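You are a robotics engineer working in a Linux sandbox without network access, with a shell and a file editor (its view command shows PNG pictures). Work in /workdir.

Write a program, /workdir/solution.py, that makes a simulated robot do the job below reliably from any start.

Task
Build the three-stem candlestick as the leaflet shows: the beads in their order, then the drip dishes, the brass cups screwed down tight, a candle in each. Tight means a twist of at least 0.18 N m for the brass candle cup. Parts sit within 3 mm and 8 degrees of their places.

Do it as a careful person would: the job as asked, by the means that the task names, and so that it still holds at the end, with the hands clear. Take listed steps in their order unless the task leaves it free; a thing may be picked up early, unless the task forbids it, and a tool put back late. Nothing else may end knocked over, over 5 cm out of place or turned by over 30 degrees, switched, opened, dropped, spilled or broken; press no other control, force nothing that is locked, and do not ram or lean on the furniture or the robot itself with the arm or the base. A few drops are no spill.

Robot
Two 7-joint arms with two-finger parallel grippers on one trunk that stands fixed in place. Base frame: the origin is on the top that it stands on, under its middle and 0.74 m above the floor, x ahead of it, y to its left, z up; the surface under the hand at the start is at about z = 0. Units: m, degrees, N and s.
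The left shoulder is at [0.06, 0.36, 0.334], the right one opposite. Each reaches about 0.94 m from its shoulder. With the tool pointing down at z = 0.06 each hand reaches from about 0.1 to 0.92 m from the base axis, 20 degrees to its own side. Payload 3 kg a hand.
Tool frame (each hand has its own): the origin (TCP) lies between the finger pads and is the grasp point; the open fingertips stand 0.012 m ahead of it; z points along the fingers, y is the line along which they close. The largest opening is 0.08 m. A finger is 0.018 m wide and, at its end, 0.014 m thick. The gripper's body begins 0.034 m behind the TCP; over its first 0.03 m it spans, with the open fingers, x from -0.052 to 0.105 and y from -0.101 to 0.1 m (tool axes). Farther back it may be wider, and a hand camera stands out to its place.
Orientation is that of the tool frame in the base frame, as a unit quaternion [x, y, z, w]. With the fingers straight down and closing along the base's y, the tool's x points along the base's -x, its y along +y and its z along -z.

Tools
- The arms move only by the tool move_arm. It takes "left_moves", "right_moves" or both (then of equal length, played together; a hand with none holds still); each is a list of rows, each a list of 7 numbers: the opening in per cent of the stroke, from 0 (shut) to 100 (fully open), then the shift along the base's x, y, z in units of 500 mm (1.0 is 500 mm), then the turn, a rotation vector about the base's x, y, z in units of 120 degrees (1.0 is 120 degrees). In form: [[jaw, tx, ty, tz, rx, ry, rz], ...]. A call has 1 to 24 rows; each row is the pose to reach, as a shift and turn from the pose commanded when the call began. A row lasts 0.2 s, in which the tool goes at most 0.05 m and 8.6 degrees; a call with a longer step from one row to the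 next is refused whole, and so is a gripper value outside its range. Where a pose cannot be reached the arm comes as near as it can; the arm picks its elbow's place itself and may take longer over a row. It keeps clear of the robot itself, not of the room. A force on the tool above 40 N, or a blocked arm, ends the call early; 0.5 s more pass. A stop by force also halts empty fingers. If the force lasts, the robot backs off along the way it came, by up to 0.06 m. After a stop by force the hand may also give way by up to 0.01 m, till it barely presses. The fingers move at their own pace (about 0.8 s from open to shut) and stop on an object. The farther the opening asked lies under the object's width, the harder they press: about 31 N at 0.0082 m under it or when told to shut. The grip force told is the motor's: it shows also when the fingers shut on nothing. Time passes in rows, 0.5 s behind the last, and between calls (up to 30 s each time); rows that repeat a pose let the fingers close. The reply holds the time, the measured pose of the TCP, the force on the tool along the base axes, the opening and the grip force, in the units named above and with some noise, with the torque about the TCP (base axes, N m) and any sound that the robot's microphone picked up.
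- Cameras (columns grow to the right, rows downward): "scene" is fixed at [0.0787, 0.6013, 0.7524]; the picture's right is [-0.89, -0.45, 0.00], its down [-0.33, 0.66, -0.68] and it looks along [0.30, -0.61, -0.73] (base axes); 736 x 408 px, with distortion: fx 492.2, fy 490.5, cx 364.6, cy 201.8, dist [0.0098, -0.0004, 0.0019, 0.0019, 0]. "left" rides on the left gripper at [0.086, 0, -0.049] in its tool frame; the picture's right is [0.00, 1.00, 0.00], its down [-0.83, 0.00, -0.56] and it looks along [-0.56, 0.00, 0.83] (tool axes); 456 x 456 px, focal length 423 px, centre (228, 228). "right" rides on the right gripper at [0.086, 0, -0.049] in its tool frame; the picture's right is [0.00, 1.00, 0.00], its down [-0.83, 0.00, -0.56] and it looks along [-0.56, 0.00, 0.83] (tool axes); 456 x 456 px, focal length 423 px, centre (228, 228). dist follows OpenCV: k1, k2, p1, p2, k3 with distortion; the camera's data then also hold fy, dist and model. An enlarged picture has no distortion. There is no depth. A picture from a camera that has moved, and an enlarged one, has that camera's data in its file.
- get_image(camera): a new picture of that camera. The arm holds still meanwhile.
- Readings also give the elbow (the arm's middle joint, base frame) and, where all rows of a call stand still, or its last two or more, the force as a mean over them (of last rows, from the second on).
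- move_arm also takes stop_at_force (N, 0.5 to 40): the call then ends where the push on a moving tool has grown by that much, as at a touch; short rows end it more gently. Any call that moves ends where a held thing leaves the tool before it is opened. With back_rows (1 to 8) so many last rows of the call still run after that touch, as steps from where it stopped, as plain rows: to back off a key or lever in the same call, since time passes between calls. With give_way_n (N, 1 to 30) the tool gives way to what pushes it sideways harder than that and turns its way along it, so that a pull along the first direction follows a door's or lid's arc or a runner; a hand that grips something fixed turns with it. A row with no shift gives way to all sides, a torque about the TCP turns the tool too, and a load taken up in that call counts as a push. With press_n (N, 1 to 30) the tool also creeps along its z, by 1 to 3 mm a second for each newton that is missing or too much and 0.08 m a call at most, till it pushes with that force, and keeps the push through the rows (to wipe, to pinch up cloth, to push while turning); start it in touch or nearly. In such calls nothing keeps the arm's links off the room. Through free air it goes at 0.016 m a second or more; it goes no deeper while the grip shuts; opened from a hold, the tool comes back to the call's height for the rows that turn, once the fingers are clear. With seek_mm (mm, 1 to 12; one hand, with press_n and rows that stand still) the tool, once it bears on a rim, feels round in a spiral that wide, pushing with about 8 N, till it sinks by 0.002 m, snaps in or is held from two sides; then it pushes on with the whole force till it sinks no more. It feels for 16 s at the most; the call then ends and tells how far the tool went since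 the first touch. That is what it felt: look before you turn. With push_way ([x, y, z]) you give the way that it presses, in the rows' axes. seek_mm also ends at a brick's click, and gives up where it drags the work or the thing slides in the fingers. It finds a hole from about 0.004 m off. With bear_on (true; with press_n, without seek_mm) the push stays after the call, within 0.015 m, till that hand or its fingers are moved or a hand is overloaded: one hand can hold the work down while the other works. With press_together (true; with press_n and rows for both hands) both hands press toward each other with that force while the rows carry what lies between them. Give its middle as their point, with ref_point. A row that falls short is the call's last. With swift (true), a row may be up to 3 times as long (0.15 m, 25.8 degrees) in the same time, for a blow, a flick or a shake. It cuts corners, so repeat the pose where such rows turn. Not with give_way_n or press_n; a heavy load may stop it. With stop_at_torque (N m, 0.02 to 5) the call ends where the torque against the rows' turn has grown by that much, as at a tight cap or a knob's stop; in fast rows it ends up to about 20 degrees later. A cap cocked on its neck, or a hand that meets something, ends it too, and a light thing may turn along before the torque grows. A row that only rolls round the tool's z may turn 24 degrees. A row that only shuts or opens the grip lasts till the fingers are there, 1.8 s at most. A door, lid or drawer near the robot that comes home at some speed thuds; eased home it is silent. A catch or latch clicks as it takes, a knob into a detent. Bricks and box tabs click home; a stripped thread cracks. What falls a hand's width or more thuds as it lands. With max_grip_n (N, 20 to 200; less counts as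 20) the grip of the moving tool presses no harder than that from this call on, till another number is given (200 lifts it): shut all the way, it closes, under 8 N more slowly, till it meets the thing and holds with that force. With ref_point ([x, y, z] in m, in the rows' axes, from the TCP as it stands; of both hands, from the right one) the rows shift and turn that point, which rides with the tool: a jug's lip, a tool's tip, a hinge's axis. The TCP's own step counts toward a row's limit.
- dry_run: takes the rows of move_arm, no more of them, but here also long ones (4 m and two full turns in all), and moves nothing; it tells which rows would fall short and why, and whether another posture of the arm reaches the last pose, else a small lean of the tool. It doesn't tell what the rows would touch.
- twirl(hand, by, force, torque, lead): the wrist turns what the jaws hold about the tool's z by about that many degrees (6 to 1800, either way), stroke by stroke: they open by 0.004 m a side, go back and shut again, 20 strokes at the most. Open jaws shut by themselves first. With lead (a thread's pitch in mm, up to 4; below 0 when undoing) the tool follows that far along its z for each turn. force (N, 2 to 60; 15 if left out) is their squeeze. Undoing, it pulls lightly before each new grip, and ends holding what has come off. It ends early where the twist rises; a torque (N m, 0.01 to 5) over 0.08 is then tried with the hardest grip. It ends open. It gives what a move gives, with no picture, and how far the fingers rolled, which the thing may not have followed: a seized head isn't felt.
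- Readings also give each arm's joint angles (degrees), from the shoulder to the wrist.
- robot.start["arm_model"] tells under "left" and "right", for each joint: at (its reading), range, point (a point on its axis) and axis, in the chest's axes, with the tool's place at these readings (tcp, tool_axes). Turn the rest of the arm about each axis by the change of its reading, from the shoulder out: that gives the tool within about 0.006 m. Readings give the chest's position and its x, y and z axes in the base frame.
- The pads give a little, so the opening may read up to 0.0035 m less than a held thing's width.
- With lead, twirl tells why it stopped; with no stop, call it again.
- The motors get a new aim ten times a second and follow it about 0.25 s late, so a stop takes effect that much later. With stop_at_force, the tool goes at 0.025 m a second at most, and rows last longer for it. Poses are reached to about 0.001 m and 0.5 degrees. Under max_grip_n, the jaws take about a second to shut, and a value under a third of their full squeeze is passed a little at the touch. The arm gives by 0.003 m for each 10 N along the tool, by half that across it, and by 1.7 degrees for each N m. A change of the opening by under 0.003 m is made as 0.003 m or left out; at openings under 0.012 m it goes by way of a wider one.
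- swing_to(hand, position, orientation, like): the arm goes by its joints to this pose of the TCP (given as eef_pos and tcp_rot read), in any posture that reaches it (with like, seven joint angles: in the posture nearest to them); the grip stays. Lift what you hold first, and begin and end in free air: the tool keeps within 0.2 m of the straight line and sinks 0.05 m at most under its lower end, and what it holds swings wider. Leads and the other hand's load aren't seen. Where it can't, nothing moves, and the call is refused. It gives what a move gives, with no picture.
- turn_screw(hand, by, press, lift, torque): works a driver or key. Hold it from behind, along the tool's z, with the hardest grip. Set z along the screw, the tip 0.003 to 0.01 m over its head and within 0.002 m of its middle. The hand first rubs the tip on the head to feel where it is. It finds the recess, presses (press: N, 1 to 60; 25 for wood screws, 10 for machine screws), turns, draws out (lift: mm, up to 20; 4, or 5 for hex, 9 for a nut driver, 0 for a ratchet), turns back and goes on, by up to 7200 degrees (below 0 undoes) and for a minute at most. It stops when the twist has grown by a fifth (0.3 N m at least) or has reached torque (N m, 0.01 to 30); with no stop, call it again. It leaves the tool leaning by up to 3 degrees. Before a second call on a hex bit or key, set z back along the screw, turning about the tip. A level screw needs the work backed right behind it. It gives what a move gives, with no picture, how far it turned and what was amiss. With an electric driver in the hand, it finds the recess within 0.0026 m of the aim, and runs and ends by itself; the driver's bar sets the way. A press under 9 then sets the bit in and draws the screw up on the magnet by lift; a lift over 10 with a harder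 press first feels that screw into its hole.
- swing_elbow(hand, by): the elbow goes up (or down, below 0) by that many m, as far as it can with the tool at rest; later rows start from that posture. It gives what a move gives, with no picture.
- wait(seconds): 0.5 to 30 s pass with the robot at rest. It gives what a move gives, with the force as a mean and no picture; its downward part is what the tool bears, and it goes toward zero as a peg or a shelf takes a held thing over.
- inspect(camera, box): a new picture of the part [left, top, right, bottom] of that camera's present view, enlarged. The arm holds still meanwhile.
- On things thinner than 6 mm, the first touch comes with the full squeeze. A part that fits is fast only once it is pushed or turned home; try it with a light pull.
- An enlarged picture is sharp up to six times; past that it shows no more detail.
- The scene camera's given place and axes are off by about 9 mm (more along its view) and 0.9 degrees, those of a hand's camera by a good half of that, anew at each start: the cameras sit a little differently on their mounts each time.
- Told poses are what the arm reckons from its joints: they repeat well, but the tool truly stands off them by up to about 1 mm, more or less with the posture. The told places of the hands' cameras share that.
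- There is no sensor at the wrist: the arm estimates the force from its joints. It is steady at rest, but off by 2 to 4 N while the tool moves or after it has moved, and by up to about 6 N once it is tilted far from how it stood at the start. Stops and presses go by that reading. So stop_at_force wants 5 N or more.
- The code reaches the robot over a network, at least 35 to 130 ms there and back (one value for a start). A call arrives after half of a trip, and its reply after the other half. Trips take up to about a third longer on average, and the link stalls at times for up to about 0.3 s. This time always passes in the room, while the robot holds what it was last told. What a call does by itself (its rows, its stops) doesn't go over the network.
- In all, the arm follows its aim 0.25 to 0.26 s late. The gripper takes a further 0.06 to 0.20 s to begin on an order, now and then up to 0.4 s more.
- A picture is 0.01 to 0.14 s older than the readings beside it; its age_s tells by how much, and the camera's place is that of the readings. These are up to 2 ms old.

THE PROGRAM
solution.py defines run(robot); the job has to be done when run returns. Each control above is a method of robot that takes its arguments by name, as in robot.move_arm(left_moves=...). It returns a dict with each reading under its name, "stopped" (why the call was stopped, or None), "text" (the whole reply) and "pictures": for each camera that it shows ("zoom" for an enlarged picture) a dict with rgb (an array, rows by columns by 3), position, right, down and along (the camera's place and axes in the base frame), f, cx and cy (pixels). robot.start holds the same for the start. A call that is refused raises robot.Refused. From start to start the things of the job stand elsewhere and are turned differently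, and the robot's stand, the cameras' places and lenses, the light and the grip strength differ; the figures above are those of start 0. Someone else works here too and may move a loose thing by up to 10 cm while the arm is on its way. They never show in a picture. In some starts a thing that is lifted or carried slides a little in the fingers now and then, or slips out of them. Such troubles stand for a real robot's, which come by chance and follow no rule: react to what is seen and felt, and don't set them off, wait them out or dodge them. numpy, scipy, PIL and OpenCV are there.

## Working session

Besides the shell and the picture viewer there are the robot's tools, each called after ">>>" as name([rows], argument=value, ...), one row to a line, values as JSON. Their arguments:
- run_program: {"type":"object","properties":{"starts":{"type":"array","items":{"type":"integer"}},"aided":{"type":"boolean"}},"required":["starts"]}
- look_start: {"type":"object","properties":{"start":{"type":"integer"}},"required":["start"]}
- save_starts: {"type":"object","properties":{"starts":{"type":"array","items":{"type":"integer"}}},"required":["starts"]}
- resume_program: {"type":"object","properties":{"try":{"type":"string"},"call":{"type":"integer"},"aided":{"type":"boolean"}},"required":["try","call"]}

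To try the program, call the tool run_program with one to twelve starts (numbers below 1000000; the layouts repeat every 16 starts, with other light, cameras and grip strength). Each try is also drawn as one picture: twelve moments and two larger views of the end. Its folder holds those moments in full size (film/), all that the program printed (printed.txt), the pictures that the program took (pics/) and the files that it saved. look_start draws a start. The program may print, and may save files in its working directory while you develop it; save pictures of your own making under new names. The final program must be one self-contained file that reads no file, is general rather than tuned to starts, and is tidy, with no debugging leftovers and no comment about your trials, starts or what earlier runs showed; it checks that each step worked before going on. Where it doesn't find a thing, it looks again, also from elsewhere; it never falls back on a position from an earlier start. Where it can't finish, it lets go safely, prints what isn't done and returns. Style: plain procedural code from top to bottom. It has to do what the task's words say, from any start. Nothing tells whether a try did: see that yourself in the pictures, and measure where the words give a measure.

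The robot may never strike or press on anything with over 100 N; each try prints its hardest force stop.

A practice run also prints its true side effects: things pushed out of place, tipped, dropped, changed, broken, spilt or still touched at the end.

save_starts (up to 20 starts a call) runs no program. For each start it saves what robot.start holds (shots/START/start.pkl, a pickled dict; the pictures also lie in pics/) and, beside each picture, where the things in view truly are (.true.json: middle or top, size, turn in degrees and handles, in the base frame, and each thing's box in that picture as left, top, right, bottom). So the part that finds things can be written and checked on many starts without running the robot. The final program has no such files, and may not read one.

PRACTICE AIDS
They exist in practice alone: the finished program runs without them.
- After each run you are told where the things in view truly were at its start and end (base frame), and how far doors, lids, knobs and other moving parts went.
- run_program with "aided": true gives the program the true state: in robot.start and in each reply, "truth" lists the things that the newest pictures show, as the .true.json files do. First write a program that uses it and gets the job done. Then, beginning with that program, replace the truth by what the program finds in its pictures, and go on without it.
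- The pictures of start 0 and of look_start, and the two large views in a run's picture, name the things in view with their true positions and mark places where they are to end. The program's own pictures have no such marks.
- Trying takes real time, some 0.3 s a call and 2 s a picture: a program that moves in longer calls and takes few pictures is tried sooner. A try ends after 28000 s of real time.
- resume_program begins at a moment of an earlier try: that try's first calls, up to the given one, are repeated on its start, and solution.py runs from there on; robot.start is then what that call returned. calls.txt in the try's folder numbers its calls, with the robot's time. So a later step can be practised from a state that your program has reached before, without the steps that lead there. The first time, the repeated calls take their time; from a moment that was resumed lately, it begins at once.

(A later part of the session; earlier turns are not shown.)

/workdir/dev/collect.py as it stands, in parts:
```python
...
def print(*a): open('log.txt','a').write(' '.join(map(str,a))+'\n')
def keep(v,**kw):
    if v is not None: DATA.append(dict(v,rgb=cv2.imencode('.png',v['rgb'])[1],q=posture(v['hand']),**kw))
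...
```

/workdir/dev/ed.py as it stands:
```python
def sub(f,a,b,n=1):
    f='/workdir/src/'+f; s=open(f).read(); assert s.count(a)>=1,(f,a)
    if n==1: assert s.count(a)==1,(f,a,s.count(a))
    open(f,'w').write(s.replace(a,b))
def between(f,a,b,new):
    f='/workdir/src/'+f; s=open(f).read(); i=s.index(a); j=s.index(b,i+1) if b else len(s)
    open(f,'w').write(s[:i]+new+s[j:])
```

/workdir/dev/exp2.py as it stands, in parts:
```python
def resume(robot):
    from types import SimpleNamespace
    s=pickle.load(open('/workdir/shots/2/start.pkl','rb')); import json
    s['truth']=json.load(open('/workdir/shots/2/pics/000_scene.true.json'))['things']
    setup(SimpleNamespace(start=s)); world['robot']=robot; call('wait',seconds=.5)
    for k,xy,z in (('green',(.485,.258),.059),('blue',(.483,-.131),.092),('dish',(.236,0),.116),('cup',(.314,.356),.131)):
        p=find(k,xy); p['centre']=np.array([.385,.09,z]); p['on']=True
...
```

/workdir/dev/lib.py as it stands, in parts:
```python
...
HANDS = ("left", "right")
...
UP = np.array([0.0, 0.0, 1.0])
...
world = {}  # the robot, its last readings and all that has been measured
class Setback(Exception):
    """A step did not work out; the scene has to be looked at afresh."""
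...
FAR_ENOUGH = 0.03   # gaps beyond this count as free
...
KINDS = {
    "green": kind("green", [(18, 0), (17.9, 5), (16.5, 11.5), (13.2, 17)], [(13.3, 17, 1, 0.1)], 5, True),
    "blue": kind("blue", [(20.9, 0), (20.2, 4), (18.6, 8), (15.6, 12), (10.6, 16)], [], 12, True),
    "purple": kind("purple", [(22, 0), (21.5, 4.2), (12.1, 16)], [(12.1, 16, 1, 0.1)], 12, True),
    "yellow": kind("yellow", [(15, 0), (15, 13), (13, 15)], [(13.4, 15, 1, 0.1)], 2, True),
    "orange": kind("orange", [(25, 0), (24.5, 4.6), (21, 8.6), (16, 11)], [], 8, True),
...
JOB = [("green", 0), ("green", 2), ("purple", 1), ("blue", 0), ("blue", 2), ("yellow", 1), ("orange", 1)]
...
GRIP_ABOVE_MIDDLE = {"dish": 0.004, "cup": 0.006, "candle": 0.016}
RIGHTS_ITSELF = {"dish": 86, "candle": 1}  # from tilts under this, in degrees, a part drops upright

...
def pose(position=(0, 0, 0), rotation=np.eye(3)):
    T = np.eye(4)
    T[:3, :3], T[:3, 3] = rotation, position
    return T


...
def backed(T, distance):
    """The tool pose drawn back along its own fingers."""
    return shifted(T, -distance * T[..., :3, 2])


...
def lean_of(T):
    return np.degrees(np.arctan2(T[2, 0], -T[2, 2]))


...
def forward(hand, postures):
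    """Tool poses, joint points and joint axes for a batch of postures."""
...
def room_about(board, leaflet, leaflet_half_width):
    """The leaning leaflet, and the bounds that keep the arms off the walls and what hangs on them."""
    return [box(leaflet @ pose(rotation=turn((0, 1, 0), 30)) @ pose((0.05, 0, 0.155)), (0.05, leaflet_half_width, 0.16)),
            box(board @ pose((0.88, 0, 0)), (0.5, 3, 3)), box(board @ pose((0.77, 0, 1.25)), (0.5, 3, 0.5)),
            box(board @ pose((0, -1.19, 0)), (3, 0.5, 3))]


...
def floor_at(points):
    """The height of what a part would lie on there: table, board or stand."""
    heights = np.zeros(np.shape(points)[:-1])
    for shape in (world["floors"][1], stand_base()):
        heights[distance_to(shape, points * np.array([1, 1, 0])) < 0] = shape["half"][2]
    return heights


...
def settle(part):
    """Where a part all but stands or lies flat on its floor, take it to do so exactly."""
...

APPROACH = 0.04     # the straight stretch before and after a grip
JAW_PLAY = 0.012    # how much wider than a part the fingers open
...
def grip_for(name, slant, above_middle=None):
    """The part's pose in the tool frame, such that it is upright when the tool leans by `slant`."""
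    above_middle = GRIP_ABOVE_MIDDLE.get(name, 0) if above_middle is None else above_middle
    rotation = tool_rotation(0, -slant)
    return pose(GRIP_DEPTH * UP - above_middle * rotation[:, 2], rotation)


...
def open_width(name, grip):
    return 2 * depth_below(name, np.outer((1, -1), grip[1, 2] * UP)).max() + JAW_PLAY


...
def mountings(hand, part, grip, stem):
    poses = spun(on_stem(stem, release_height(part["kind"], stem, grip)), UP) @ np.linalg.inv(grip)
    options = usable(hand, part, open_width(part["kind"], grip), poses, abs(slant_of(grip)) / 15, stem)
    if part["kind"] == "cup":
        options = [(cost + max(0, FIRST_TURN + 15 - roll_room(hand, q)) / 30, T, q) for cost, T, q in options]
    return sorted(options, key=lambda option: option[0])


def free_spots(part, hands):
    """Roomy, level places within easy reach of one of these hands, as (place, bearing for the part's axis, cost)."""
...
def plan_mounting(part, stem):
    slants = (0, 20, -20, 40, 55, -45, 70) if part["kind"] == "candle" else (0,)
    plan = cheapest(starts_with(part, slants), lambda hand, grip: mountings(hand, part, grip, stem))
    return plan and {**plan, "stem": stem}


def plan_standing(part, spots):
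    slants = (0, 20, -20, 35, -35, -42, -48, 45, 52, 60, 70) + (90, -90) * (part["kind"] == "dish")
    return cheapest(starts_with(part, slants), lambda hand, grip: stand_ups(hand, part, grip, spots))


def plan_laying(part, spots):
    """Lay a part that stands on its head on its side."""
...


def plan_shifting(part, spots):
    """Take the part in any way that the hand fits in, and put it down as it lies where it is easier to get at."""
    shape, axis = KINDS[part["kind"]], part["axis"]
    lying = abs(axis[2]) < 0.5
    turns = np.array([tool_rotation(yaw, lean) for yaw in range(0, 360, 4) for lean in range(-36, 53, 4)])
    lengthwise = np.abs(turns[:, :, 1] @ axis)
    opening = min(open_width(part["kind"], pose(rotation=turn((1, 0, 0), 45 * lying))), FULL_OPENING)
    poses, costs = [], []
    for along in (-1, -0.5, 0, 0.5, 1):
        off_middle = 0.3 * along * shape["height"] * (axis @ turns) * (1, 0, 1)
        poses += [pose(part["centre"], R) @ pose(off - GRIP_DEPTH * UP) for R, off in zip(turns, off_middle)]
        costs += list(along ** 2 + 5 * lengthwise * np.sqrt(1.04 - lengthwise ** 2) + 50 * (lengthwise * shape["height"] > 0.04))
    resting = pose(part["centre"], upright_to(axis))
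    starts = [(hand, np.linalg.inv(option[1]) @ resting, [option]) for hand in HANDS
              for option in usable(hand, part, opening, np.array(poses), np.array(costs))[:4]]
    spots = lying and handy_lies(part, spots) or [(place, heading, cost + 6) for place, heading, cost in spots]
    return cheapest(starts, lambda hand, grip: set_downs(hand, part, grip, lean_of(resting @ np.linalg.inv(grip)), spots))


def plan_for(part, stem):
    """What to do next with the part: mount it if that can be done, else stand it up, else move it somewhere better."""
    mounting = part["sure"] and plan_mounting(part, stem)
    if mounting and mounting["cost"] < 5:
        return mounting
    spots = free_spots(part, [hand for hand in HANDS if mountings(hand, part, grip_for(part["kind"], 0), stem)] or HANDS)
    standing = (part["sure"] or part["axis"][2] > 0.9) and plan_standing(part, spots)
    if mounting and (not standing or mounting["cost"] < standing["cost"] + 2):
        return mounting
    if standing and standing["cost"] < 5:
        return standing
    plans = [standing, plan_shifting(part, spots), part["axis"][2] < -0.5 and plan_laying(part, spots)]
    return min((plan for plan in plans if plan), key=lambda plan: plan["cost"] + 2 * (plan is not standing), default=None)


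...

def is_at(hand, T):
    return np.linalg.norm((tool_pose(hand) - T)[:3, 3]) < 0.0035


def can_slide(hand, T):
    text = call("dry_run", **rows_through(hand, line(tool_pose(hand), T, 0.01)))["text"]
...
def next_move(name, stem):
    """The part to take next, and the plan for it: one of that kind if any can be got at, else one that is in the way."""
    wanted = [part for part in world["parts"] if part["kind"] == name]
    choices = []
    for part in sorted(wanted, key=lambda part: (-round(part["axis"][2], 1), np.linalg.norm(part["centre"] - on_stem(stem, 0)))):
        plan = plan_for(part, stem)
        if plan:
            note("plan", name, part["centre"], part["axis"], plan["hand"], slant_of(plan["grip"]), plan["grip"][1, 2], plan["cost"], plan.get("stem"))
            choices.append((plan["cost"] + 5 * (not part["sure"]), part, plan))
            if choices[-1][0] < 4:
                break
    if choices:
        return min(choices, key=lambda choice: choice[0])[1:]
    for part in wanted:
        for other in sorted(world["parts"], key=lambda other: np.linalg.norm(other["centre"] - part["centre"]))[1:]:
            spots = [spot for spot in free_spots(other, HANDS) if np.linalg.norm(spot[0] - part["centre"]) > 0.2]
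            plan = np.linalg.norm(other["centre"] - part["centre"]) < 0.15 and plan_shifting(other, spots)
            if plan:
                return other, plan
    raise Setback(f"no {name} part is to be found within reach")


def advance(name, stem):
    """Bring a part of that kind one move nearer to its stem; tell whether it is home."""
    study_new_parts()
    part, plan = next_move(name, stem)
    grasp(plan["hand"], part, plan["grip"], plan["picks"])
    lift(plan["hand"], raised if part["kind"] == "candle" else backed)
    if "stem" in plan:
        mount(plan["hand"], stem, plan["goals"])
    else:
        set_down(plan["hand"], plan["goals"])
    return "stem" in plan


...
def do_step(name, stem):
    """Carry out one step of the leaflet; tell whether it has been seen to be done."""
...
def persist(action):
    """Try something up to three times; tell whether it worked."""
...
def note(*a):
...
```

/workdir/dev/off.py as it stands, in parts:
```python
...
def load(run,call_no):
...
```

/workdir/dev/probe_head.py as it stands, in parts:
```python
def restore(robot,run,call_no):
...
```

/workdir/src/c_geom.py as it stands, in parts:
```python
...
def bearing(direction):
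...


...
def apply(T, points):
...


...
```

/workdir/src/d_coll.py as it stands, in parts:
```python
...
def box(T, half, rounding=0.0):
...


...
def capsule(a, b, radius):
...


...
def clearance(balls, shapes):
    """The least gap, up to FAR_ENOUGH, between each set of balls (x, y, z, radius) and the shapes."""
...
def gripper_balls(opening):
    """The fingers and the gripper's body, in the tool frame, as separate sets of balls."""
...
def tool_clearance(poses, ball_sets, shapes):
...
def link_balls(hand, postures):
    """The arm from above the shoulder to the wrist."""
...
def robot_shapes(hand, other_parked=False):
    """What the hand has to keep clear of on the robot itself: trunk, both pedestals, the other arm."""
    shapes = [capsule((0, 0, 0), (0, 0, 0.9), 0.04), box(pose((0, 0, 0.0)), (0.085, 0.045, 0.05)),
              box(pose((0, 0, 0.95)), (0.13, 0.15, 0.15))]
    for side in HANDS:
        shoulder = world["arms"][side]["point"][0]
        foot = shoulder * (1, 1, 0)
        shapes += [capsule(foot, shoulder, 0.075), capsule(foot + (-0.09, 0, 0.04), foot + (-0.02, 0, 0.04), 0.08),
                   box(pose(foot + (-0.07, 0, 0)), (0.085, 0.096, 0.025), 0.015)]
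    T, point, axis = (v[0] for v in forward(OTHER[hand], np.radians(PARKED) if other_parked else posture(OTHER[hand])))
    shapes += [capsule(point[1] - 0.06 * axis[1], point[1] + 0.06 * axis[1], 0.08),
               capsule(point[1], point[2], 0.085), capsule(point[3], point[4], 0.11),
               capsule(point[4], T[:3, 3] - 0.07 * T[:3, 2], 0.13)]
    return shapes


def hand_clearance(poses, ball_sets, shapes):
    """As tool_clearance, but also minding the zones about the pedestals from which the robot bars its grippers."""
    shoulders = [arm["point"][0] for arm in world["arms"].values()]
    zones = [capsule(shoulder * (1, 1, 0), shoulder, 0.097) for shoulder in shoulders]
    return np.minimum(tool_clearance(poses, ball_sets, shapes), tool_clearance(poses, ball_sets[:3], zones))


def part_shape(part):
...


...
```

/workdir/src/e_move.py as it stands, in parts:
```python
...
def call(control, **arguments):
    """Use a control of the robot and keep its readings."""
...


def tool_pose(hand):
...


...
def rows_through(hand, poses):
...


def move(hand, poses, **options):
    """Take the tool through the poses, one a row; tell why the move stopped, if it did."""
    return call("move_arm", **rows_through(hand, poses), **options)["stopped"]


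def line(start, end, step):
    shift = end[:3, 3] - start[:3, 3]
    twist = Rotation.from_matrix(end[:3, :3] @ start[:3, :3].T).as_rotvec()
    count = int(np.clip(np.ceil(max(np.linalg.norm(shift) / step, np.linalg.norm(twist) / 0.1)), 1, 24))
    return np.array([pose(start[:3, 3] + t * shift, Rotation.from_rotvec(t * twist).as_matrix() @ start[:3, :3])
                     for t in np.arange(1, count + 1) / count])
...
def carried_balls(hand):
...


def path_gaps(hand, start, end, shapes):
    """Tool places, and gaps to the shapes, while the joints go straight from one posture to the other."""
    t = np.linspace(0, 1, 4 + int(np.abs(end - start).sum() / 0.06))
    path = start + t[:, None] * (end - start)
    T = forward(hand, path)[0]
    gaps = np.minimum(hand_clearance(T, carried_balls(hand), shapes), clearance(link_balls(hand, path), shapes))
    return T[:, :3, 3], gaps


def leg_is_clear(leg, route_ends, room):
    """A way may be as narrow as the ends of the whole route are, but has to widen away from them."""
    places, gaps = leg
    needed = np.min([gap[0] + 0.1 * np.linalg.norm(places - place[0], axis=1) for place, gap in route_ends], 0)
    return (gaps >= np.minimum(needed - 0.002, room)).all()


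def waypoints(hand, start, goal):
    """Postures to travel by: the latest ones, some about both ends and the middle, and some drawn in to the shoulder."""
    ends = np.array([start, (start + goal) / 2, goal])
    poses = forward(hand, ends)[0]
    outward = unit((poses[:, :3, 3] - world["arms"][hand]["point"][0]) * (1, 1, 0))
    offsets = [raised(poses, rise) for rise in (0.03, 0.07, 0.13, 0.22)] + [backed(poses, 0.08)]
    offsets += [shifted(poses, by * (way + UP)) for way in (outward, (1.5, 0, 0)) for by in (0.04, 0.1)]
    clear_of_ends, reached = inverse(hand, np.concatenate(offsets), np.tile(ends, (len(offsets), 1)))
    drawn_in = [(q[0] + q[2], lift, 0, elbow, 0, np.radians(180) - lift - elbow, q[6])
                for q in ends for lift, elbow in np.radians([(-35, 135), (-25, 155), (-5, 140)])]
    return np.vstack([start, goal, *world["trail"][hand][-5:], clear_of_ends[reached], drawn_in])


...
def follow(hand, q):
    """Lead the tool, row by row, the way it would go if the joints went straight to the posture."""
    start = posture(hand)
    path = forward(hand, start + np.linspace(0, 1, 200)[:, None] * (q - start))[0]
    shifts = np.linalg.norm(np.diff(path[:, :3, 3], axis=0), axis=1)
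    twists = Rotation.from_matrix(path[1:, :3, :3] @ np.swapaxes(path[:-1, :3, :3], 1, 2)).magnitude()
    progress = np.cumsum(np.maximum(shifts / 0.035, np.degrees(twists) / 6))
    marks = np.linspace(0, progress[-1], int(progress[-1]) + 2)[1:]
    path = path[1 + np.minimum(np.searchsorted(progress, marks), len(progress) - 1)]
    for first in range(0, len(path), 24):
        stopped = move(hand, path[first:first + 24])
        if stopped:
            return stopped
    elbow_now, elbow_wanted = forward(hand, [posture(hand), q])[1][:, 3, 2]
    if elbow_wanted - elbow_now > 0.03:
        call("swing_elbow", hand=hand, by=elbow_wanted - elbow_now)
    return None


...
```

View /workdir/view/pole.png

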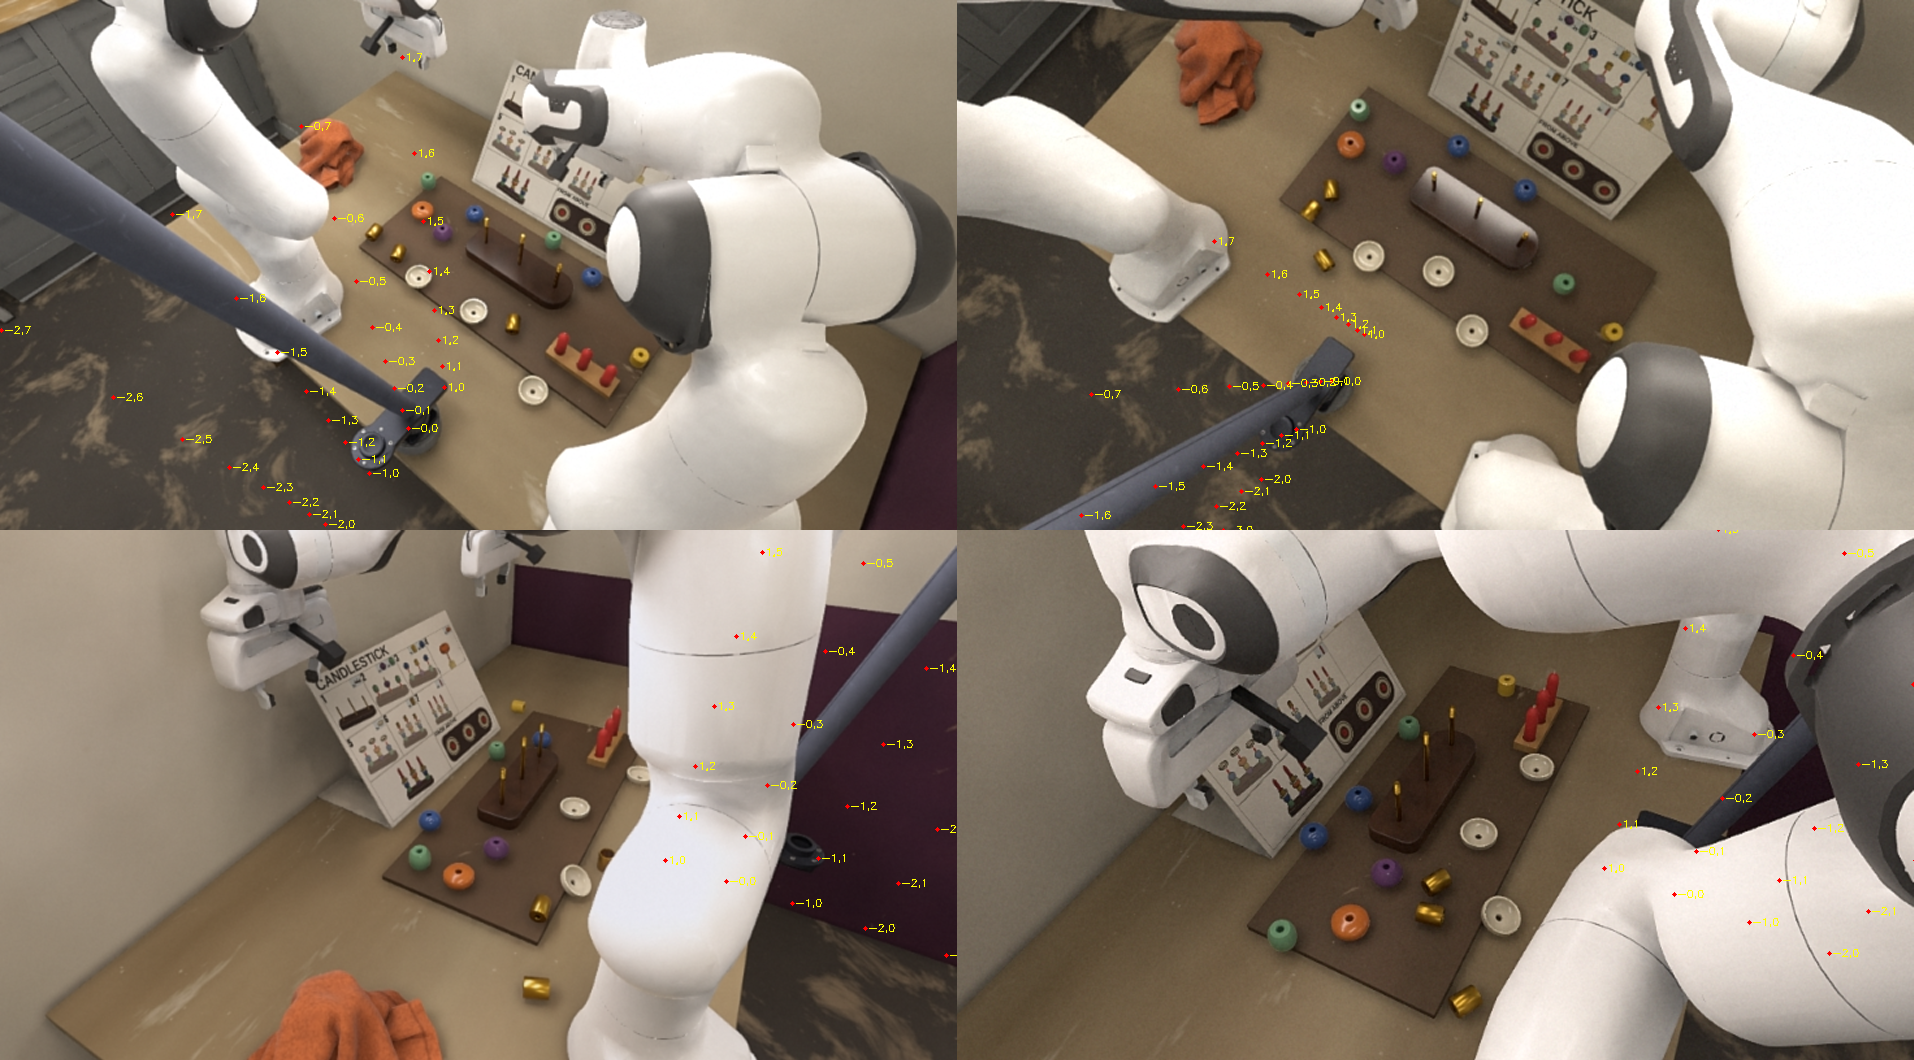

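```bash
cd /workdir && cat > dev/u11.py <<'E'
exec(open('/workdir/dev/off.py').read())
load('038_start45',846)
B=gripper_balls(.04); B=[B[0],B[1],B[2][B[2][:,0]>0],B[2][B[2][:,0]<0],B[3][:14],B[3][14:]]; N=['finger','body','camera','back','upper','wrist']
rows=[]
for r in('036_start0','036_start1'):
    for e in pickle.load(open(f'runs/{r}/keep.pkl','rb')):
        if not e['centre'][1]: continue
        m=re.search(r'row (\d+): ([^;]*);',e['text'])
        if m and 'body' not in m.group(2) and 'meet' not in m.group(2): continue
        k=int(m.group(1))-2 if m else len(e['P'])-1
        if k<0: continue
        P=e['P'][k]; c=np.array(e['centre']); R=[];Z=[];A=[]
        for b in B:
            W=apply(P,b[:,:3]); rr=np.hypot(*(W[:,:2]-c).T)-b[:,3]; i=rr.argmin(); R.append(rr[i]); Z.append(W[i,2]); A.append(bearing((W[i,:2]-c)*(1,np.sign(-c[1]))))
        i=int(np.argmin(R)); own=(e['hand']=='left')==(c[1]>0)
        rows.append((N[i],bool(m),round(R[i],3),round(Z[i],3),round(A[i]),own,np.round(R,3).tolist(),'no clear' in e['text']))
for r in sorted(rows): print(*r)
E
python3 dev/u11.py
```

```text
back False 0.052 0.229 -9 False [0.069, 0.067, 0.143, 0.052, 0.07, 0.078] False
back False 0.062 0.282 31 False [0.099, 0.086, 0.145, 0.062, 0.077, 0.065] False
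back False 0.066 0.252 31 False [0.084, 0.092, 0.164, 0.066, 0.101, 0.106] False
back False 0.076 0.237 67 False [0.085, 0.093, 0.173, 0.076, 0.102, 0.117] False
back False 0.077 0.231 45 False [0.113, 0.108, 0.17, 0.077, 0.107, 0.096] False
back False 0.077 0.247 47 False [0.104, 0.105, 0.174, 0.077, 0.109, 0.107] False
back False 0.128 0.132 66 True [0.129, 0.13, 0.223, 0.128, 0.142, 0.173] False
back False 0.205 0.189 70 True [0.241, 0.224, 0.29, 0.205, 0.216, 0.209] False
back False 0.214 0.222 72 True [0.248, 0.227, 0.298, 0.214, 0.22, 0.218] False
back False 0.216 0.172 70 True [0.245, 0.231, 0.307, 0.216, 0.23, 0.235] False
back False 0.22 0.265 69 True [0.258, 0.242, 0.305, 0.22, 0.233, 0.224] False
back False 0.224 0.194 68 True [0.243, 0.243, 0.322, 0.224, 0.249, 0.259] False
back False 0.225 0.273 65 True [0.271, 0.259, 0.31, 0.225, 0.25, 0.227] False
back False 0.232 0.27 71 True [0.27, 0.253, 0.317, 0.232, 0.244, 0.236] False
back True 0.052 0.277 24 False [0.1, 0.085, 0.136, 0.052, 0.076, 0.053] True
back True 0.058 0.236 30 False [0.064, 0.078, 0.157, 0.058, 0.091, 0.107] True
back True 0.058 0.264 10 False [0.097, 0.084, 0.143, 0.058, 0.075, 0.062] True
back True 0.063 0.255 2 False [0.109, 0.096, 0.148, 0.063, 0.087, 0.065] True
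back True 0.064 0.236 44 False [0.092, 0.077, 0.143, 0.064, 0.069, 0.065] True
back True 0.068 0.273 -2 False [0.114, 0.101, 0.153, 0.068, 0.092, 0.071] True
back True 0.095 0.188 59 False [0.14, 0.127, 0.18, 0.095, 0.118, 0.098] True
back True 0.096 0.113 56 False [0.142, 0.129, 0.181, 0.096, 0.12, 0.098] True
back True 0.097 0.133 55 False [0.143, 0.129, 0.181, 0.097, 0.121, 0.098] True
back True 0.097 0.256 -8 False [0.137, 0.123, 0.182, 0.097, 0.114, 0.101] True
body False 0.06 0.198 -12 False [0.103, 0.06, 0.173, 0.108, 0.071, 0.115] False
body False 0.061 0.207 6 False [0.107, 0.061, 0.121, 0.146, 0.084, 0.152] False
body False 0.063 0.204 75 False [0.096, 0.063, 0.092, 0.144, 0.073, 0.111] False
body False 0.063 0.214 65 False [0.099, 0.063, 0.164, 0.098, 0.066, 0.099] False
body False 0.063 0.224 24 False [0.1, 0.063, 0.11, 0.147, 0.085, 0.145] False
body False 0.064 0.204 33 False [0.094, 0.064, 0.102, 0.144, 0.084, 0.139] False
body False 0.067 0.221 -18 False [0.091, 0.067, 0.167, 0.089, 0.075, 0.108] False
body False 0.069 0.211 66 False [0.075, 0.069, 0.157, 0.07, 0.075, 0.097] False
body False 0.112 0.088 42 True [0.15, 0.112, 0.226, 0.151, 0.125, 0.17] False
body False 0.134 0.133 89 True [0.168, 0.134, 0.25, 0.172, 0.15, 0.199] False
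body False 0.154 0.214 67 True [0.211, 0.154, 0.265, 0.234, 0.155, 0.216] False
body False 0.165 0.12 53 True [0.205, 0.165, 0.183, 0.254, 0.178, 0.223] False
body False 0.181 0.128 49 True [0.213, 0.181, 0.276, 0.193, 0.184, 0.206] False
body False 0.204 0.157 60 True [0.239, 0.204, 0.317, 0.235, 0.217, 0.26] False
body False 0.205 0.188 52 True [0.235, 0.205, 0.3, 0.215, 0.209, 0.231] False
body False 0.206 0.14 53 True [0.215, 0.206, 0.213, 0.277, 0.229, 0.284] False
body True 0.051 0.216 -6 False [0.108, 0.051, 0.163, 0.134, 0.052, 0.113] True
body True 0.054 0.184 -12 False [0.11, 0.054, 0.137, 0.145, 0.069, 0.142] True
body True 0.054 0.22 13 False [0.112, 0.054, 0.17, 0.137, 0.059, 0.121] True
body True 0.076 0.214 -32 True [0.082, 0.076, 0.093, 0.139, 0.098, 0.153] True
body True 0.081 0.148 -50 True [0.115, 0.081, 0.128, 0.162, 0.104, 0.17] True
body True 0.084 0.162 20 False [0.118, 0.084, 0.131, 0.165, 0.108, 0.173] True
body True 0.084 0.184 0 True [0.1, 0.084, 0.111, 0.155, 0.107, 0.166] True
body True 0.085 0.189 17 True [0.098, 0.085, 0.105, 0.154, 0.108, 0.163] True
body True 0.089 0.221 17 False [0.116, 0.089, 0.109, 0.169, 0.105, 0.15] True
body True 0.092 0.108 36 False [0.127, 0.092, 0.198, 0.123, 0.101, 0.137] True
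body True 0.136 0.149 96 True [0.164, 0.136, 0.246, 0.162, 0.149, 0.19] False
camera False 0.052 0.241 5 False [0.153, 0.14, 0.052, 0.19, 0.132, 0.113] False
camera False 0.053 0.271 1 False [0.106, 0.118, 0.053, 0.165, 0.128, 0.139] False
camera False 0.054 0.226 55 False [0.151, 0.138, 0.054, 0.189, 0.129, 0.113] False
camera False 0.054 0.259 -2 False [0.161, 0.148, 0.054, 0.197, 0.139, 0.116] False
camera False 0.054 0.267 7 False [0.157, 0.144, 0.054, 0.194, 0.135, 0.116] False
camera False 0.055 0.205 47 False [0.145, 0.132, 0.055, 0.185, 0.123, 0.11] False
camera False 0.056 0.224 61 False [0.144, 0.131, 0.056, 0.185, 0.122, 0.11] False
camera False 0.056 0.263 32 False [0.163, 0.15, 0.056, 0.199, 0.141, 0.119] False
camera False 0.058 0.261 23 False [0.135, 0.121, 0.058, 0.177, 0.112, 0.104] False
camera False 0.06 0.192 83 False [0.126, 0.11, 0.06, 0.169, 0.101, 0.098] False
camera False 0.06 0.309 29 False [0.101, 0.11, 0.06, 0.161, 0.121, 0.139] False
camera False 0.062 0.259 34 False [0.169, 0.156, 0.062, 0.205, 0.147, 0.125] False
camera False 0.063 0.259 49 False [0.125, 0.108, 0.063, 0.168, 0.099, 0.098] False
camera False 0.066 0.25 -43 False [0.131, 0.114, 0.066, 0.174, 0.105, 0.104] False
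camera False 0.068 0.271 35 False [0.133, 0.14, 0.068, 0.188, 0.148, 0.152] False
camera False 0.069 0.311 28 False [0.12, 0.132, 0.069, 0.179, 0.144, 0.155] False
camera False 0.086 0.267 66 False [0.167, 0.15, 0.086, 0.209, 0.141, 0.137] False
camera False 0.088 0.291 66 False [0.103, 0.11, 0.088, 0.167, 0.126, 0.162] False
camera False 0.137 0.266 67 True [0.242, 0.229, 0.137, 0.279, 0.22, 0.2] False
camera False 0.156 0.233 84 True [0.237, 0.214, 0.156, 0.28, 0.207, 0.209] False
camera False 0.158 0.192 72 True [0.26, 0.247, 0.158, 0.298, 0.238, 0.221] False
camera False 0.164 0.197 77 True [0.258, 0.242, 0.164, 0.299, 0.233, 0.224] False
camera False 0.165 0.204 65 True [0.265, 0.252, 0.165, 0.304, 0.243, 0.227] False
camera False 0.17 0.243 72 True [0.273, 0.26, 0.17, 0.311, 0.251, 0.233] False
camera False 0.171 0.253 81 True [0.257, 0.236, 0.171, 0.3, 0.229, 0.227] False
camera False 0.18 0.306 72 True [0.223, 0.232, 0.18, 0.284, 0.244, 0.264] False
camera False 0.183 0.251 88 False [0.254, 0.225, 0.183, 0.299, 0.221, 0.23] False
camera True 0.054 0.239 8 False [0.157, 0.144, 0.054, 0.194, 0.135, 0.116] True
camera True 0.055 0.29 1 False [0.092, 0.104, 0.055, 0.154, 0.116, 0.135] True
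camera True 0.059 0.276 22 True [0.076, 0.102, 0.059, 0.141, 0.122, 0.149] True
camera True 0.062 0.276 -28 True [0.085, 0.108, 0.062, 0.148, 0.126, 0.151] True
camera True 0.065 0.269 39 True [0.084, 0.109, 0.065, 0.149, 0.128, 0.154] True
camera True 0.065 0.295 23 True [0.09, 0.112, 0.065, 0.153, 0.13, 0.154] True
camera True 0.066 0.177 103 False [0.12, 0.101, 0.066, 0.164, 0.092, 0.095] True
camera True 0.067 0.28 -31 True [0.069, 0.093, 0.067, 0.136, 0.113, 0.15] True
camera True 0.067 0.287 0 False [0.084, 0.11, 0.067, 0.149, 0.129, 0.156] True
camera True 0.068 0.276 1 True [0.085, 0.109, 0.068, 0.151, 0.128, 0.157] True
camera True 0.07 0.21 54 False [0.101, 0.12, 0.07, 0.165, 0.136, 0.158] True
camera True 0.07 0.234 8 False [0.178, 0.161, 0.07, 0.205, 0.141, 0.097] True
camera True 0.07 0.278 -9 True [0.071, 0.093, 0.07, 0.137, 0.113, 0.151] True
camera True 0.071 0.238 -13 True [0.096, 0.119, 0.071, 0.16, 0.137, 0.161] True
camera True 0.071 0.288 -42 True [0.107, 0.126, 0.071, 0.169, 0.142, 0.16] True
camera True 0.072 0.287 -31 True [0.072, 0.092, 0.072, 0.138, 0.111, 0.15] True
camera True 0.077 0.232 22 False [0.146, 0.128, 0.077, 0.189, 0.119, 0.119] True
camera True 0.08 0.259 41 True [0.095, 0.121, 0.08, 0.161, 0.14, 0.169] True
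camera True 0.08 0.292 -25 False [0.101, 0.089, 0.08, 0.157, 0.099, 0.131] True
camera True 0.083 0.22 66 False [0.097, 0.124, 0.083, 0.163, 0.143, 0.173] True
camera True 0.085 0.075 -31 True [0.198, 0.179, 0.085, 0.223, 0.159, 0.111] True
camera True 0.09 0.153 24 False [0.145, 0.121, 0.09, 0.19, 0.114, 0.122] True
camera True 0.102 0.191 -47 False [0.156, 0.129, 0.102, 0.201, 0.123, 0.134] True
finger True 0.062 0.188 10 True [0.062, 0.082, 0.067, 0.128, 0.103, 0.144] True
finger True 0.063 0.195 68 True [0.063, 0.084, 0.067, 0.129, 0.105, 0.145] True
finger True 0.07 0.176 15 True [0.07, 0.092, 0.071, 0.136, 0.112, 0.151] True
finger True 0.091 0.058 -48 True [0.091, 0.112, 0.094, 0.158, 0.132, 0.174] True
upper False 0.049 0.254 35 False [0.11, 0.052, 0.145, 0.146, 0.049, 0.104] False
upper False 0.049 0.274 17 False [0.11, 0.052, 0.158, 0.135, 0.049, 0.104] False
upper False 0.05 0.264 18 False [0.11, 0.052, 0.159, 0.134, 0.05, 0.104] False
upper False 0.051 0.272 23 False [0.11, 0.053, 0.16, 0.133, 0.051, 0.104] False
upper False 0.052 0.275 -6 False [0.107, 0.052, 0.161, 0.127, 0.052, 0.101] False
upper False 0.053 0.257 33 False [0.11, 0.054, 0.137, 0.15, 0.053, 0.104] False
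upper False 0.053 0.268 23 False [0.11, 0.054, 0.137, 0.15, 0.053, 0.104] False
upper False 0.055 0.247 56 False [0.108, 0.055, 0.163, 0.123, 0.055, 0.101] False
upper False 0.057 0.26 0 False [0.096, 0.061, 0.091, 0.142, 0.057, 0.083] False
upper False 0.058 0.248 3 False [0.101, 0.062, 0.099, 0.146, 0.058, 0.089] False
upper False 0.059 0.256 -6 False [0.101, 0.062, 0.158, 0.101, 0.059, 0.089] False
upper False 0.079 0.276 58 False [0.14, 0.082, 0.172, 0.175, 0.079, 0.134] False
upper False 0.101 0.108 48 False [0.15, 0.102, 0.206, 0.153, 0.101, 0.14] False
upper False 0.149 0.128 64 True [0.213, 0.156, 0.252, 0.241, 0.149, 0.206] False
upper False 0.149 0.266 66 True [0.212, 0.156, 0.252, 0.241, 0.149, 0.206] False
upper False 0.152 0.131 63 True [0.207, 0.152, 0.261, 0.218, 0.152, 0.2] False
upper False 0.152 0.142 72 True [0.212, 0.154, 0.26, 0.233, 0.152, 0.206] False
upper False 0.159 0.149 70 True [0.221, 0.164, 0.266, 0.245, 0.159, 0.215] False
upper False 0.161 0.233 61 True [0.221, 0.163, 0.245, 0.257, 0.161, 0.215] False
upper False 0.162 0.218 73 True [0.224, 0.167, 0.269, 0.249, 0.162, 0.218] False
upper False 0.163 0.148 64 True [0.236, 0.18, 0.273, 0.227, 0.163, 0.185] False
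upper False 0.165 0.191 60 False [0.224, 0.167, 0.245, 0.261, 0.165, 0.218] False
upper False 0.17 0.146 52 True [0.225, 0.171, 0.23, 0.267, 0.17, 0.217] False
upper False 0.171 0.115 54 True [0.228, 0.172, 0.239, 0.268, 0.171, 0.221] False
upper False 0.172 0.238 62 True [0.218, 0.173, 0.275, 0.213, 0.172, 0.206] False
upper False 0.173 0.143 74 True [0.236, 0.179, 0.279, 0.262, 0.173, 0.23] False
upper False 0.174 0.109 59 True [0.236, 0.179, 0.266, 0.269, 0.174, 0.23] False
upper False 0.174 0.144 84 True [0.225, 0.175, 0.212, 0.269, 0.174, 0.215] False
upper False 0.176 0.133 68 True [0.239, 0.183, 0.281, 0.266, 0.176, 0.233] False
upper False 0.177 0.125 52 True [0.227, 0.177, 0.216, 0.272, 0.177, 0.218] False
upper False 0.177 0.241 80 True [0.239, 0.181, 0.267, 0.273, 0.177, 0.233] False
upper False 0.182 0.212 74 True [0.242, 0.185, 0.291, 0.262, 0.182, 0.236] False
upper False 0.184 0.113 52 False [0.236, 0.184, 0.228, 0.279, 0.184, 0.227] False
upper False 0.19 0.12 53 True [0.242, 0.191, 0.232, 0.286, 0.19, 0.233] False
upper False 0.197 0.227 86 True [0.246, 0.197, 0.303, 0.245, 0.197, 0.236] False
upper False 0.203 0.219 57 True [0.239, 0.207, 0.294, 0.217, 0.203, 0.218] False
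upper False 0.205 0.244 58 True [0.241, 0.208, 0.297, 0.22, 0.205, 0.221] False
upper False 0.208 0.201 62 True [0.248, 0.21, 0.304, 0.231, 0.208, 0.23] False
upper False 0.212 0.237 55 True [0.244, 0.217, 0.296, 0.215, 0.212, 0.218] False
upper False 0.22 0.181 60 True [0.257, 0.224, 0.312, 0.235, 0.22, 0.236] False
upper False 0.224 0.146 58 True [0.258, 0.229, 0.311, 0.23, 0.224, 0.233] False
upper False 0.227 0.259 59 True [0.26, 0.232, 0.314, 0.233, 0.227, 0.236] False
upper True 0.039 0.262 27 False [0.105, 0.054, 0.148, 0.108, 0.039, 0.074] True
upper True 0.042 0.295 -10 False [0.12, 0.063, 0.153, 0.121, 0.042, 0.088] True
upper True 0.044 0.279 7 False [0.109, 0.056, 0.117, 0.144, 0.044, 0.081] True
upper True 0.05 0.258 15 False [0.113, 0.056, 0.151, 0.14, 0.05, 0.11] True
upper True 0.053 0.204 50 False [0.116, 0.06, 0.16, 0.144, 0.053, 0.11] True
upper True 0.053 0.265 16 False [0.113, 0.055, 0.146, 0.15, 0.053, 0.107] True
upper True 0.055 0.272 39 False [0.104, 0.056, 0.114, 0.148, 0.055, 0.095] True
upper True 0.057 0.197 5 False [0.098, 0.06, 0.155, 0.097, 0.057, 0.086] True
upper True 0.057 0.29 -2 False [0.118, 0.061, 0.149, 0.155, 0.057, 0.11] True
upper True 0.059 0.206 34 False [0.111, 0.059, 0.167, 0.124, 0.059, 0.104] True
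upper True 0.059 0.265 -6 False [0.095, 0.066, 0.152, 0.087, 0.059, 0.08] True
upper True 0.059 0.269 -18 False [0.109, 0.059, 0.165, 0.12, 0.059, 0.101] True
upper True 0.06 0.251 16 False [0.097, 0.065, 0.154, 0.091, 0.06, 0.083] True
upper True 0.06 0.272 1 False [0.107, 0.061, 0.114, 0.152, 0.06, 0.098] True
upper True 0.061 0.27 1 False [0.112, 0.061, 0.126, 0.155, 0.061, 0.104] True
upper True 0.062 0.276 0 False [0.125, 0.069, 0.168, 0.154, 0.062, 0.119] True
upper True 0.064 0.201 -5 False [0.099, 0.07, 0.156, 0.089, 0.064, 0.083] True
upper True 0.064 0.262 6 False [0.101, 0.07, 0.158, 0.093, 0.064, 0.086] True
upper True 0.066 0.245 -22 False [0.099, 0.075, 0.154, 0.084, 0.066, 0.08] True
upper True 0.067 0.278 24 False [0.114, 0.068, 0.171, 0.118, 0.067, 0.104] True
upper True 0.081 0.276 56 False [0.143, 0.086, 0.18, 0.176, 0.081, 0.137] True
upper True 0.084 0.197 15 False [0.13, 0.085, 0.187, 0.131, 0.084, 0.119] True
upper True 0.087 0.164 70 False [0.15, 0.094, 0.198, 0.162, 0.087, 0.132] True
upper True 0.089 0.11 62 False [0.152, 0.096, 0.196, 0.179, 0.089, 0.146] True
upper True 0.091 0.108 60 False [0.152, 0.094, 0.2, 0.176, 0.091, 0.146] True
upper True 0.091 0.109 58 False [0.152, 0.094, 0.2, 0.176, 0.091, 0.146] True
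upper True 0.091 0.114 35 False [0.144, 0.092, 0.156, 0.187, 0.091, 0.137] True
upper True 0.091 0.138 72 False [0.152, 0.094, 0.182, 0.188, 0.091, 0.146] True
upper True 0.092 0.11 38 False [0.149, 0.093, 0.171, 0.189, 0.092, 0.143] True
upper True 0.092 0.11 79 False [0.139, 0.093, 0.196, 0.139, 0.092, 0.128] True
upper True 0.092 0.121 73 False [0.147, 0.092, 0.201, 0.161, 0.092, 0.14] True
upper True 0.092 0.13 41 False [0.152, 0.094, 0.181, 0.188, 0.092, 0.146] True
upper True 0.092 0.215 -30 False [0.119, 0.1, 0.172, 0.094, 0.092, 0.095] True
upper True 0.093 0.109 47 False [0.147, 0.093, 0.202, 0.159, 0.093, 0.14] True
upper True 0.093 0.133 65 False [0.152, 0.095, 0.179, 0.189, 0.093, 0.146] True
upper True 0.094 0.145 36 False [0.145, 0.094, 0.152, 0.189, 0.094, 0.137] True
upper True 0.095 0.12 72 False [0.152, 0.096, 0.174, 0.192, 0.095, 0.146] True
upper True 0.095 0.131 44 False [0.152, 0.096, 0.173, 0.192, 0.095, 0.146] True
upper True 0.095 0.149 37 False [0.138, 0.097, 0.195, 0.133, 0.095, 0.125] True
upper True 0.095 0.161 34 False [0.15, 0.095, 0.166, 0.191, 0.095, 0.143] True
upper True 0.096 0.109 46 False [0.146, 0.096, 0.202, 0.151, 0.096, 0.137] True
wrist False 0.183 0.332 84 True [0.248, 0.206, 0.287, 0.22, 0.188, 0.183] False
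```

```bash
cd /workdir && python3 - <<'E'
exec(open('dev/ed.py').read())
sub('d_coll.py','''    """What the hand has to keep clear of on the robot itself: trunk, both pedestals, the other arm."""
    shapes = [capsule((0, 0, 0), (0, 0, 0.9), 0.04), box(pose((0, 0, 0.0)), (0.085, 0.045, 0.05)),
              box(pose((0, 0, 0.95)), (0.13, 0.15, 0.15))]''','''    """What the hand has to keep clear of on the robot itself: mast, head, both pedestals, the other arm."""
    shapes = [capsule((0.012, 0, 0.1), (-0.19, 0, 1.0), 0.04), box(pose((-0.03, 0, 0.06)), (0.11, 0.048, 0.065), 0.02),
              box(pose((-0.12, 0, 0.98)), (0.22, 0.15, 0.17))]''')
sub('d_coll.py','shoulder, 0.097)','shoulder, 0.101)')
sub('h_find.py','''    """The leaning leaflet, and the bounds that keep the arms off the walls and what hangs on them."""''','''    """The leaning leaflet, the rag beside the board, and bounds that keep the arms off the walls and what hangs there."""''')
sub('h_find.py','''            box(board @ pose((0.88, 0, 0)), (0.5, 3, 3))''','''            box(board @ pose((0, 0.585, 0)), (0.1, 0.065), 0.04),
            box(board @ pose((0.88, 0, 0)), (0.5, 3, 3))''')
between('e_move.py','def path_gaps','def waypoints','''def path_gaps(hand, start, end, shapes):
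    """Tool places, and the gaps of hand and of arm to the shapes, while the joints go straight from start to end."""
    t = np.linspace(0, 1, 4 + int(np.abs(end - start).sum() / 0.06))
    path = start + t[:, None] * (end - start)
    T = forward(hand, path)[0]
    gaps = hand_clearance(T, carried_balls(hand), shapes), clearance(link_balls(hand, path), shapes)
    return T[:, :3, 3], np.column_stack(gaps)


def leg_is_clear(leg, route_ends, room):
    """A way may be as narrow as the ends of the whole route are, but has to widen away from them."""
    places, gaps = leg
    needed = np.min([gap[0] + 0.1 * np.linalg.norm(places - place[0], axis=1)[:, None] for place, gap in route_ends], 0)
    return (gaps >= np.minimum(needed - 0.002, room)).all()


''')
sub('e_move.py','''    """Take the tool through the poses, one a row; tell why the move stopped, if it did."""
    return call("move_arm", **rows_through(hand, poses), **options)["stopped"]''','''    """Take the tool through the poses, one a row; tell why the move stopped, if it did."""
    try:
        return call("move_arm", **rows_through(hand, poses), **options)["stopped"]
    except world["robot"].Refused as refusal:
        raise Setback(f"a move of the {hand} arm was refused: {refusal}") from None


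def is_at(hand, T, within=0.0035):
    return np.linalg.norm((tool_pose(hand) - T)[:3, 3]) < within''')
sub('k_act.py','''def is_at(hand, T):
    return np.linalg.norm((tool_pose(hand) - T)[:3, 3]) < 0.0035


''','')
sub('e_move.py','''        stopped = move(hand, path[first:first + 24])
        if stopped:
            return stopped
''','''        rows = path[first:first + 24]
        stopped = move(hand, rows)
        if stopped or not is_at(hand, rows[-1], 0.02):
            return stopped or "it fell short"
''')
sub('j_plan.py','''        off_middle = 0.3 * along * shape["height"] * (axis @ turns) * (1, 0, 1)''','''        off_middle = along * GRIP_LEEWAY.get(part["kind"], 0.3 * shape["height"]) * (axis @ turns) * (1, 0, 1)''')
sub('b_kinds.py','RIGHTS_ITSELF =','GRIP_LEEWAY = {"cup": 0.017, "yellow": 0.012}  # how far from their middles these straight parts can be held\nRIGHTS_ITSELF =')
between('j_plan.py','def plan_for(',None,'''def plan_moving(part, spots):
    """Stand the part up on one of the spots; if that is hard, take it there as it lies, or lay it on its side."""
    standing = (part["sure"] or part["axis"][2] > 0.9) and plan_standing(part, spots)
    if standing and standing["cost"] < EASY:
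        return standing
    plans = [standing, plan_shifting(part, spots), part["axis"][2] < -0.5 and plan_laying(part, spots)]
    return min((plan for plan in plans if plan), key=lambda plan: plan["cost"] + 2 * (plan is not standing), default=None)


def plan_for(part, stem):
    """What to do next with the part: mount it if it can well be taken for that, else move it somewhere better."""
    mounting = part["sure"] and plan_mounting(part, stem)
    if mounting and mounting["picks"][0][0] < EASY:
        return mounting
    hands = [hand for hand in HANDS if mountings(hand, part, grip_for(part["kind"], 0), stem)]
    moving = plan_moving(part, free_spots(part, hands or HANDS))
    return mounting if mounting and (not moving or mounting["picks"][0][0] < moving["picks"][0][0] + 2) else moving


def plan_clearing(part, stem, cost_as_is):
    """The neighbour that hinders taking the part, and a plan to move it away; None if that would not help."""
    parts, world["parts"] = world["parts"], [part]
    alone = plan_for(part, stem)
    world["parts"] = parts
    if not alone or alone["picks"][0][0] > cost_as_is - 3:
        return None
    T, balls = alone["picks"][0][1], gripper_balls(open_width(part["kind"], alone["grip"]))
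    way_in = np.array([backed(T, distance) for distance in (0, APPROACH / 2, APPROACH)])
    gaps = [FAR_ENOUGH if other is part else tool_clearance(way_in, balls, [part_shape(other)]).min() for other in parts]
    for i in np.argsort(gaps)[:np.sum(np.array(gaps) < 0.012)]:
        spots = [spot for spot in free_spots(parts[i], HANDS) if np.linalg.norm(spot[0] - part["centre"]) > 0.17]
        plan = plan_moving(parts[i], spots)
        if plan and plan["picks"][0][0] < cost_as_is:
            return parts[i], plan
    return None
''')
sub('j_plan.py','APPROACH = 0.04 ','EASY = 5            # a plan that costs less than this needs no second thought\nAPPROACH = 0.04 ')
between('l_job.py','    if choices:\n','def advance','''    _, part, plan = min(choices, key=lambda choice: choice[0], default=(None, None, None))
    pick_cost = plan["picks"][0][0] if plan else np.inf
    if pick_cost > EASY:
        for hemmed_in in [part] if plan else wanted:
            part, plan = plan_clearing(hemmed_in, stem, pick_cost) or (part, plan)
    if not plan:
        raise Setback(f"no {name} part is to be found within reach")
    return part, plan


''')
E
cat > dev/go_on.py <<'E'


def run(robot):
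    import re,pickle
    t0=robot.start['t']; marks=[(float(m.group(1)),int(m.group(2))) for m in re.finditer(r'\[([\d.]+)\] == .* call (\d+)',open(f'/workdir/runs/{FROM}/printed.txt').read())]
    n=[n for t,n in marks if t<=t0+.3][-1]
    tag=restore(robot,FROM,n); world.setdefault('trail',{h:[] for h in HANDS}); _n[0]=n
    if len(world['room'])==4: world['room'].insert(1,box(world['floors'][1]['pose'] @ pose((0, 0.585, 0)), (0.1, 0.065), 0.04))
    steps=list(JOB)[sum(map(len,world['stacks'])):]
    prelude()
    for step in steps[:STEPS]:
        if not do_step(*step): print('FAILED',step); break
    persist(withdraw)
E
cat > dev/resume.sh <<'E'
#!/bin/bash
# resume.sh run time steps [prelude.py] : builds solution.py to go on from the dump at that time; prints the call number
cd /workdir; printf "\nFROM='$1'; STEPS=$3\ndef prelude(): pass\n" > /tmp/from.py
dev/build.sh solution.py dev/note.py dev/live.py dev/probe_head.py /tmp/from.py $4 dev/go_on.py
awk -v t=$2 '$2<=t+0.25 {l=$0} END {print l}' runs/$1/calls.txt
E
chmod +x dev/resume.sh; dev/build.sh dev/lib.py dev/note.py; cat > dev/u12.py <<'E'
exec(open('/workdir/dev/off.py').read())
def fix():
    world.setdefault('trail',{h:[] for h in HANDS}); world['tried']={h:[] for h in HANDS}
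    if len(world['room'])==4: world['room'].insert(1,box(world['floors'][1]['pose'] @ pose((0, 0.585, 0)), (0.1, 0.065), 0.04))
def show(p,pl):
    T=pl['picks'][0][1]; g=pl['goals'][0][1]@pl['grip']
    print('  ',p['kind'],p['centre'],pl['hand'],'tcp',T[:3,3],'lean',round(lean_of(T)),'yaw',round(bearing(T[:3,0])),'cost',round(pl['cost'],1),'pick',round(pl['picks'][0][0],1),np.degrees(pl['picks'][0][2]).round(0),'->',g[:3,3],g[:3,2],flush=True)
    return g
if __name__=='__main__':
  for run,c,name,stem in(('038_start45',840,'cup',1),('038_start40',751,'dish',1)):
    load(run,c); fix()
    for k in range(4):
        t=time.time(); p,pl=next_move(name,stem); g=show(p,pl); print('    ',round(time.time()-t),'s')
        if 'stem' in pl: break
        p.update(centre=g[:3,3],axis=g[:3,2],sure=True); settle(p)
        if g[2,2]>.8: p.update(axis=UP,centre=g[:3,3]*(1,1,0)+UP*(floor_at(g[:3,3])+KINDS[p['kind']]['height']/2))
E
python3 dev/u12.py
```

```text
   cup [0.043 0.248 0.013] right tcp [0.039 0.229 0.017] lean -28 yaw -100 cost 4.4 pick 4.3 [  65.   35.   21.  122. -106.   12.  103.] -> [0.302 0.22  0.025] [0.94  0.342 0.   ]
     8 s
   cup [0.302 0.22  0.025] right tcp [0.31  0.223 0.029] lean -30 yaw 20 cost 0.8 pick 0.7 [  53.   52.   10.   79.   12.   73. -145.] -> [ 0.362 -0.28   0.029] [-0.  0.  1.]
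     1 s
   cup [ 0.362 -0.28   0.029] left tcp [ 0.362 -0.28   0.04 ] lean 0 yaw 130 cost 2.7 pick 0.7 [62. 46.  4. 87. -4. 46. 17.] -> [ 0.333 -0.001  0.149] [0. 0. 1.]
     1 sTraceback (most recent call last):
  File "/workdir/dev/u12.py", line 13, in <module>
    t=time.time(); p,pl=next_move(name,stem); g=show(p,pl); print('    ',round(time.time()-t),'s')
                        ~~~~~~~~~^^^^^^^^^^^
  File "<string>", line 1724, in next_move
Setback: no dish part is to be found within reach
```

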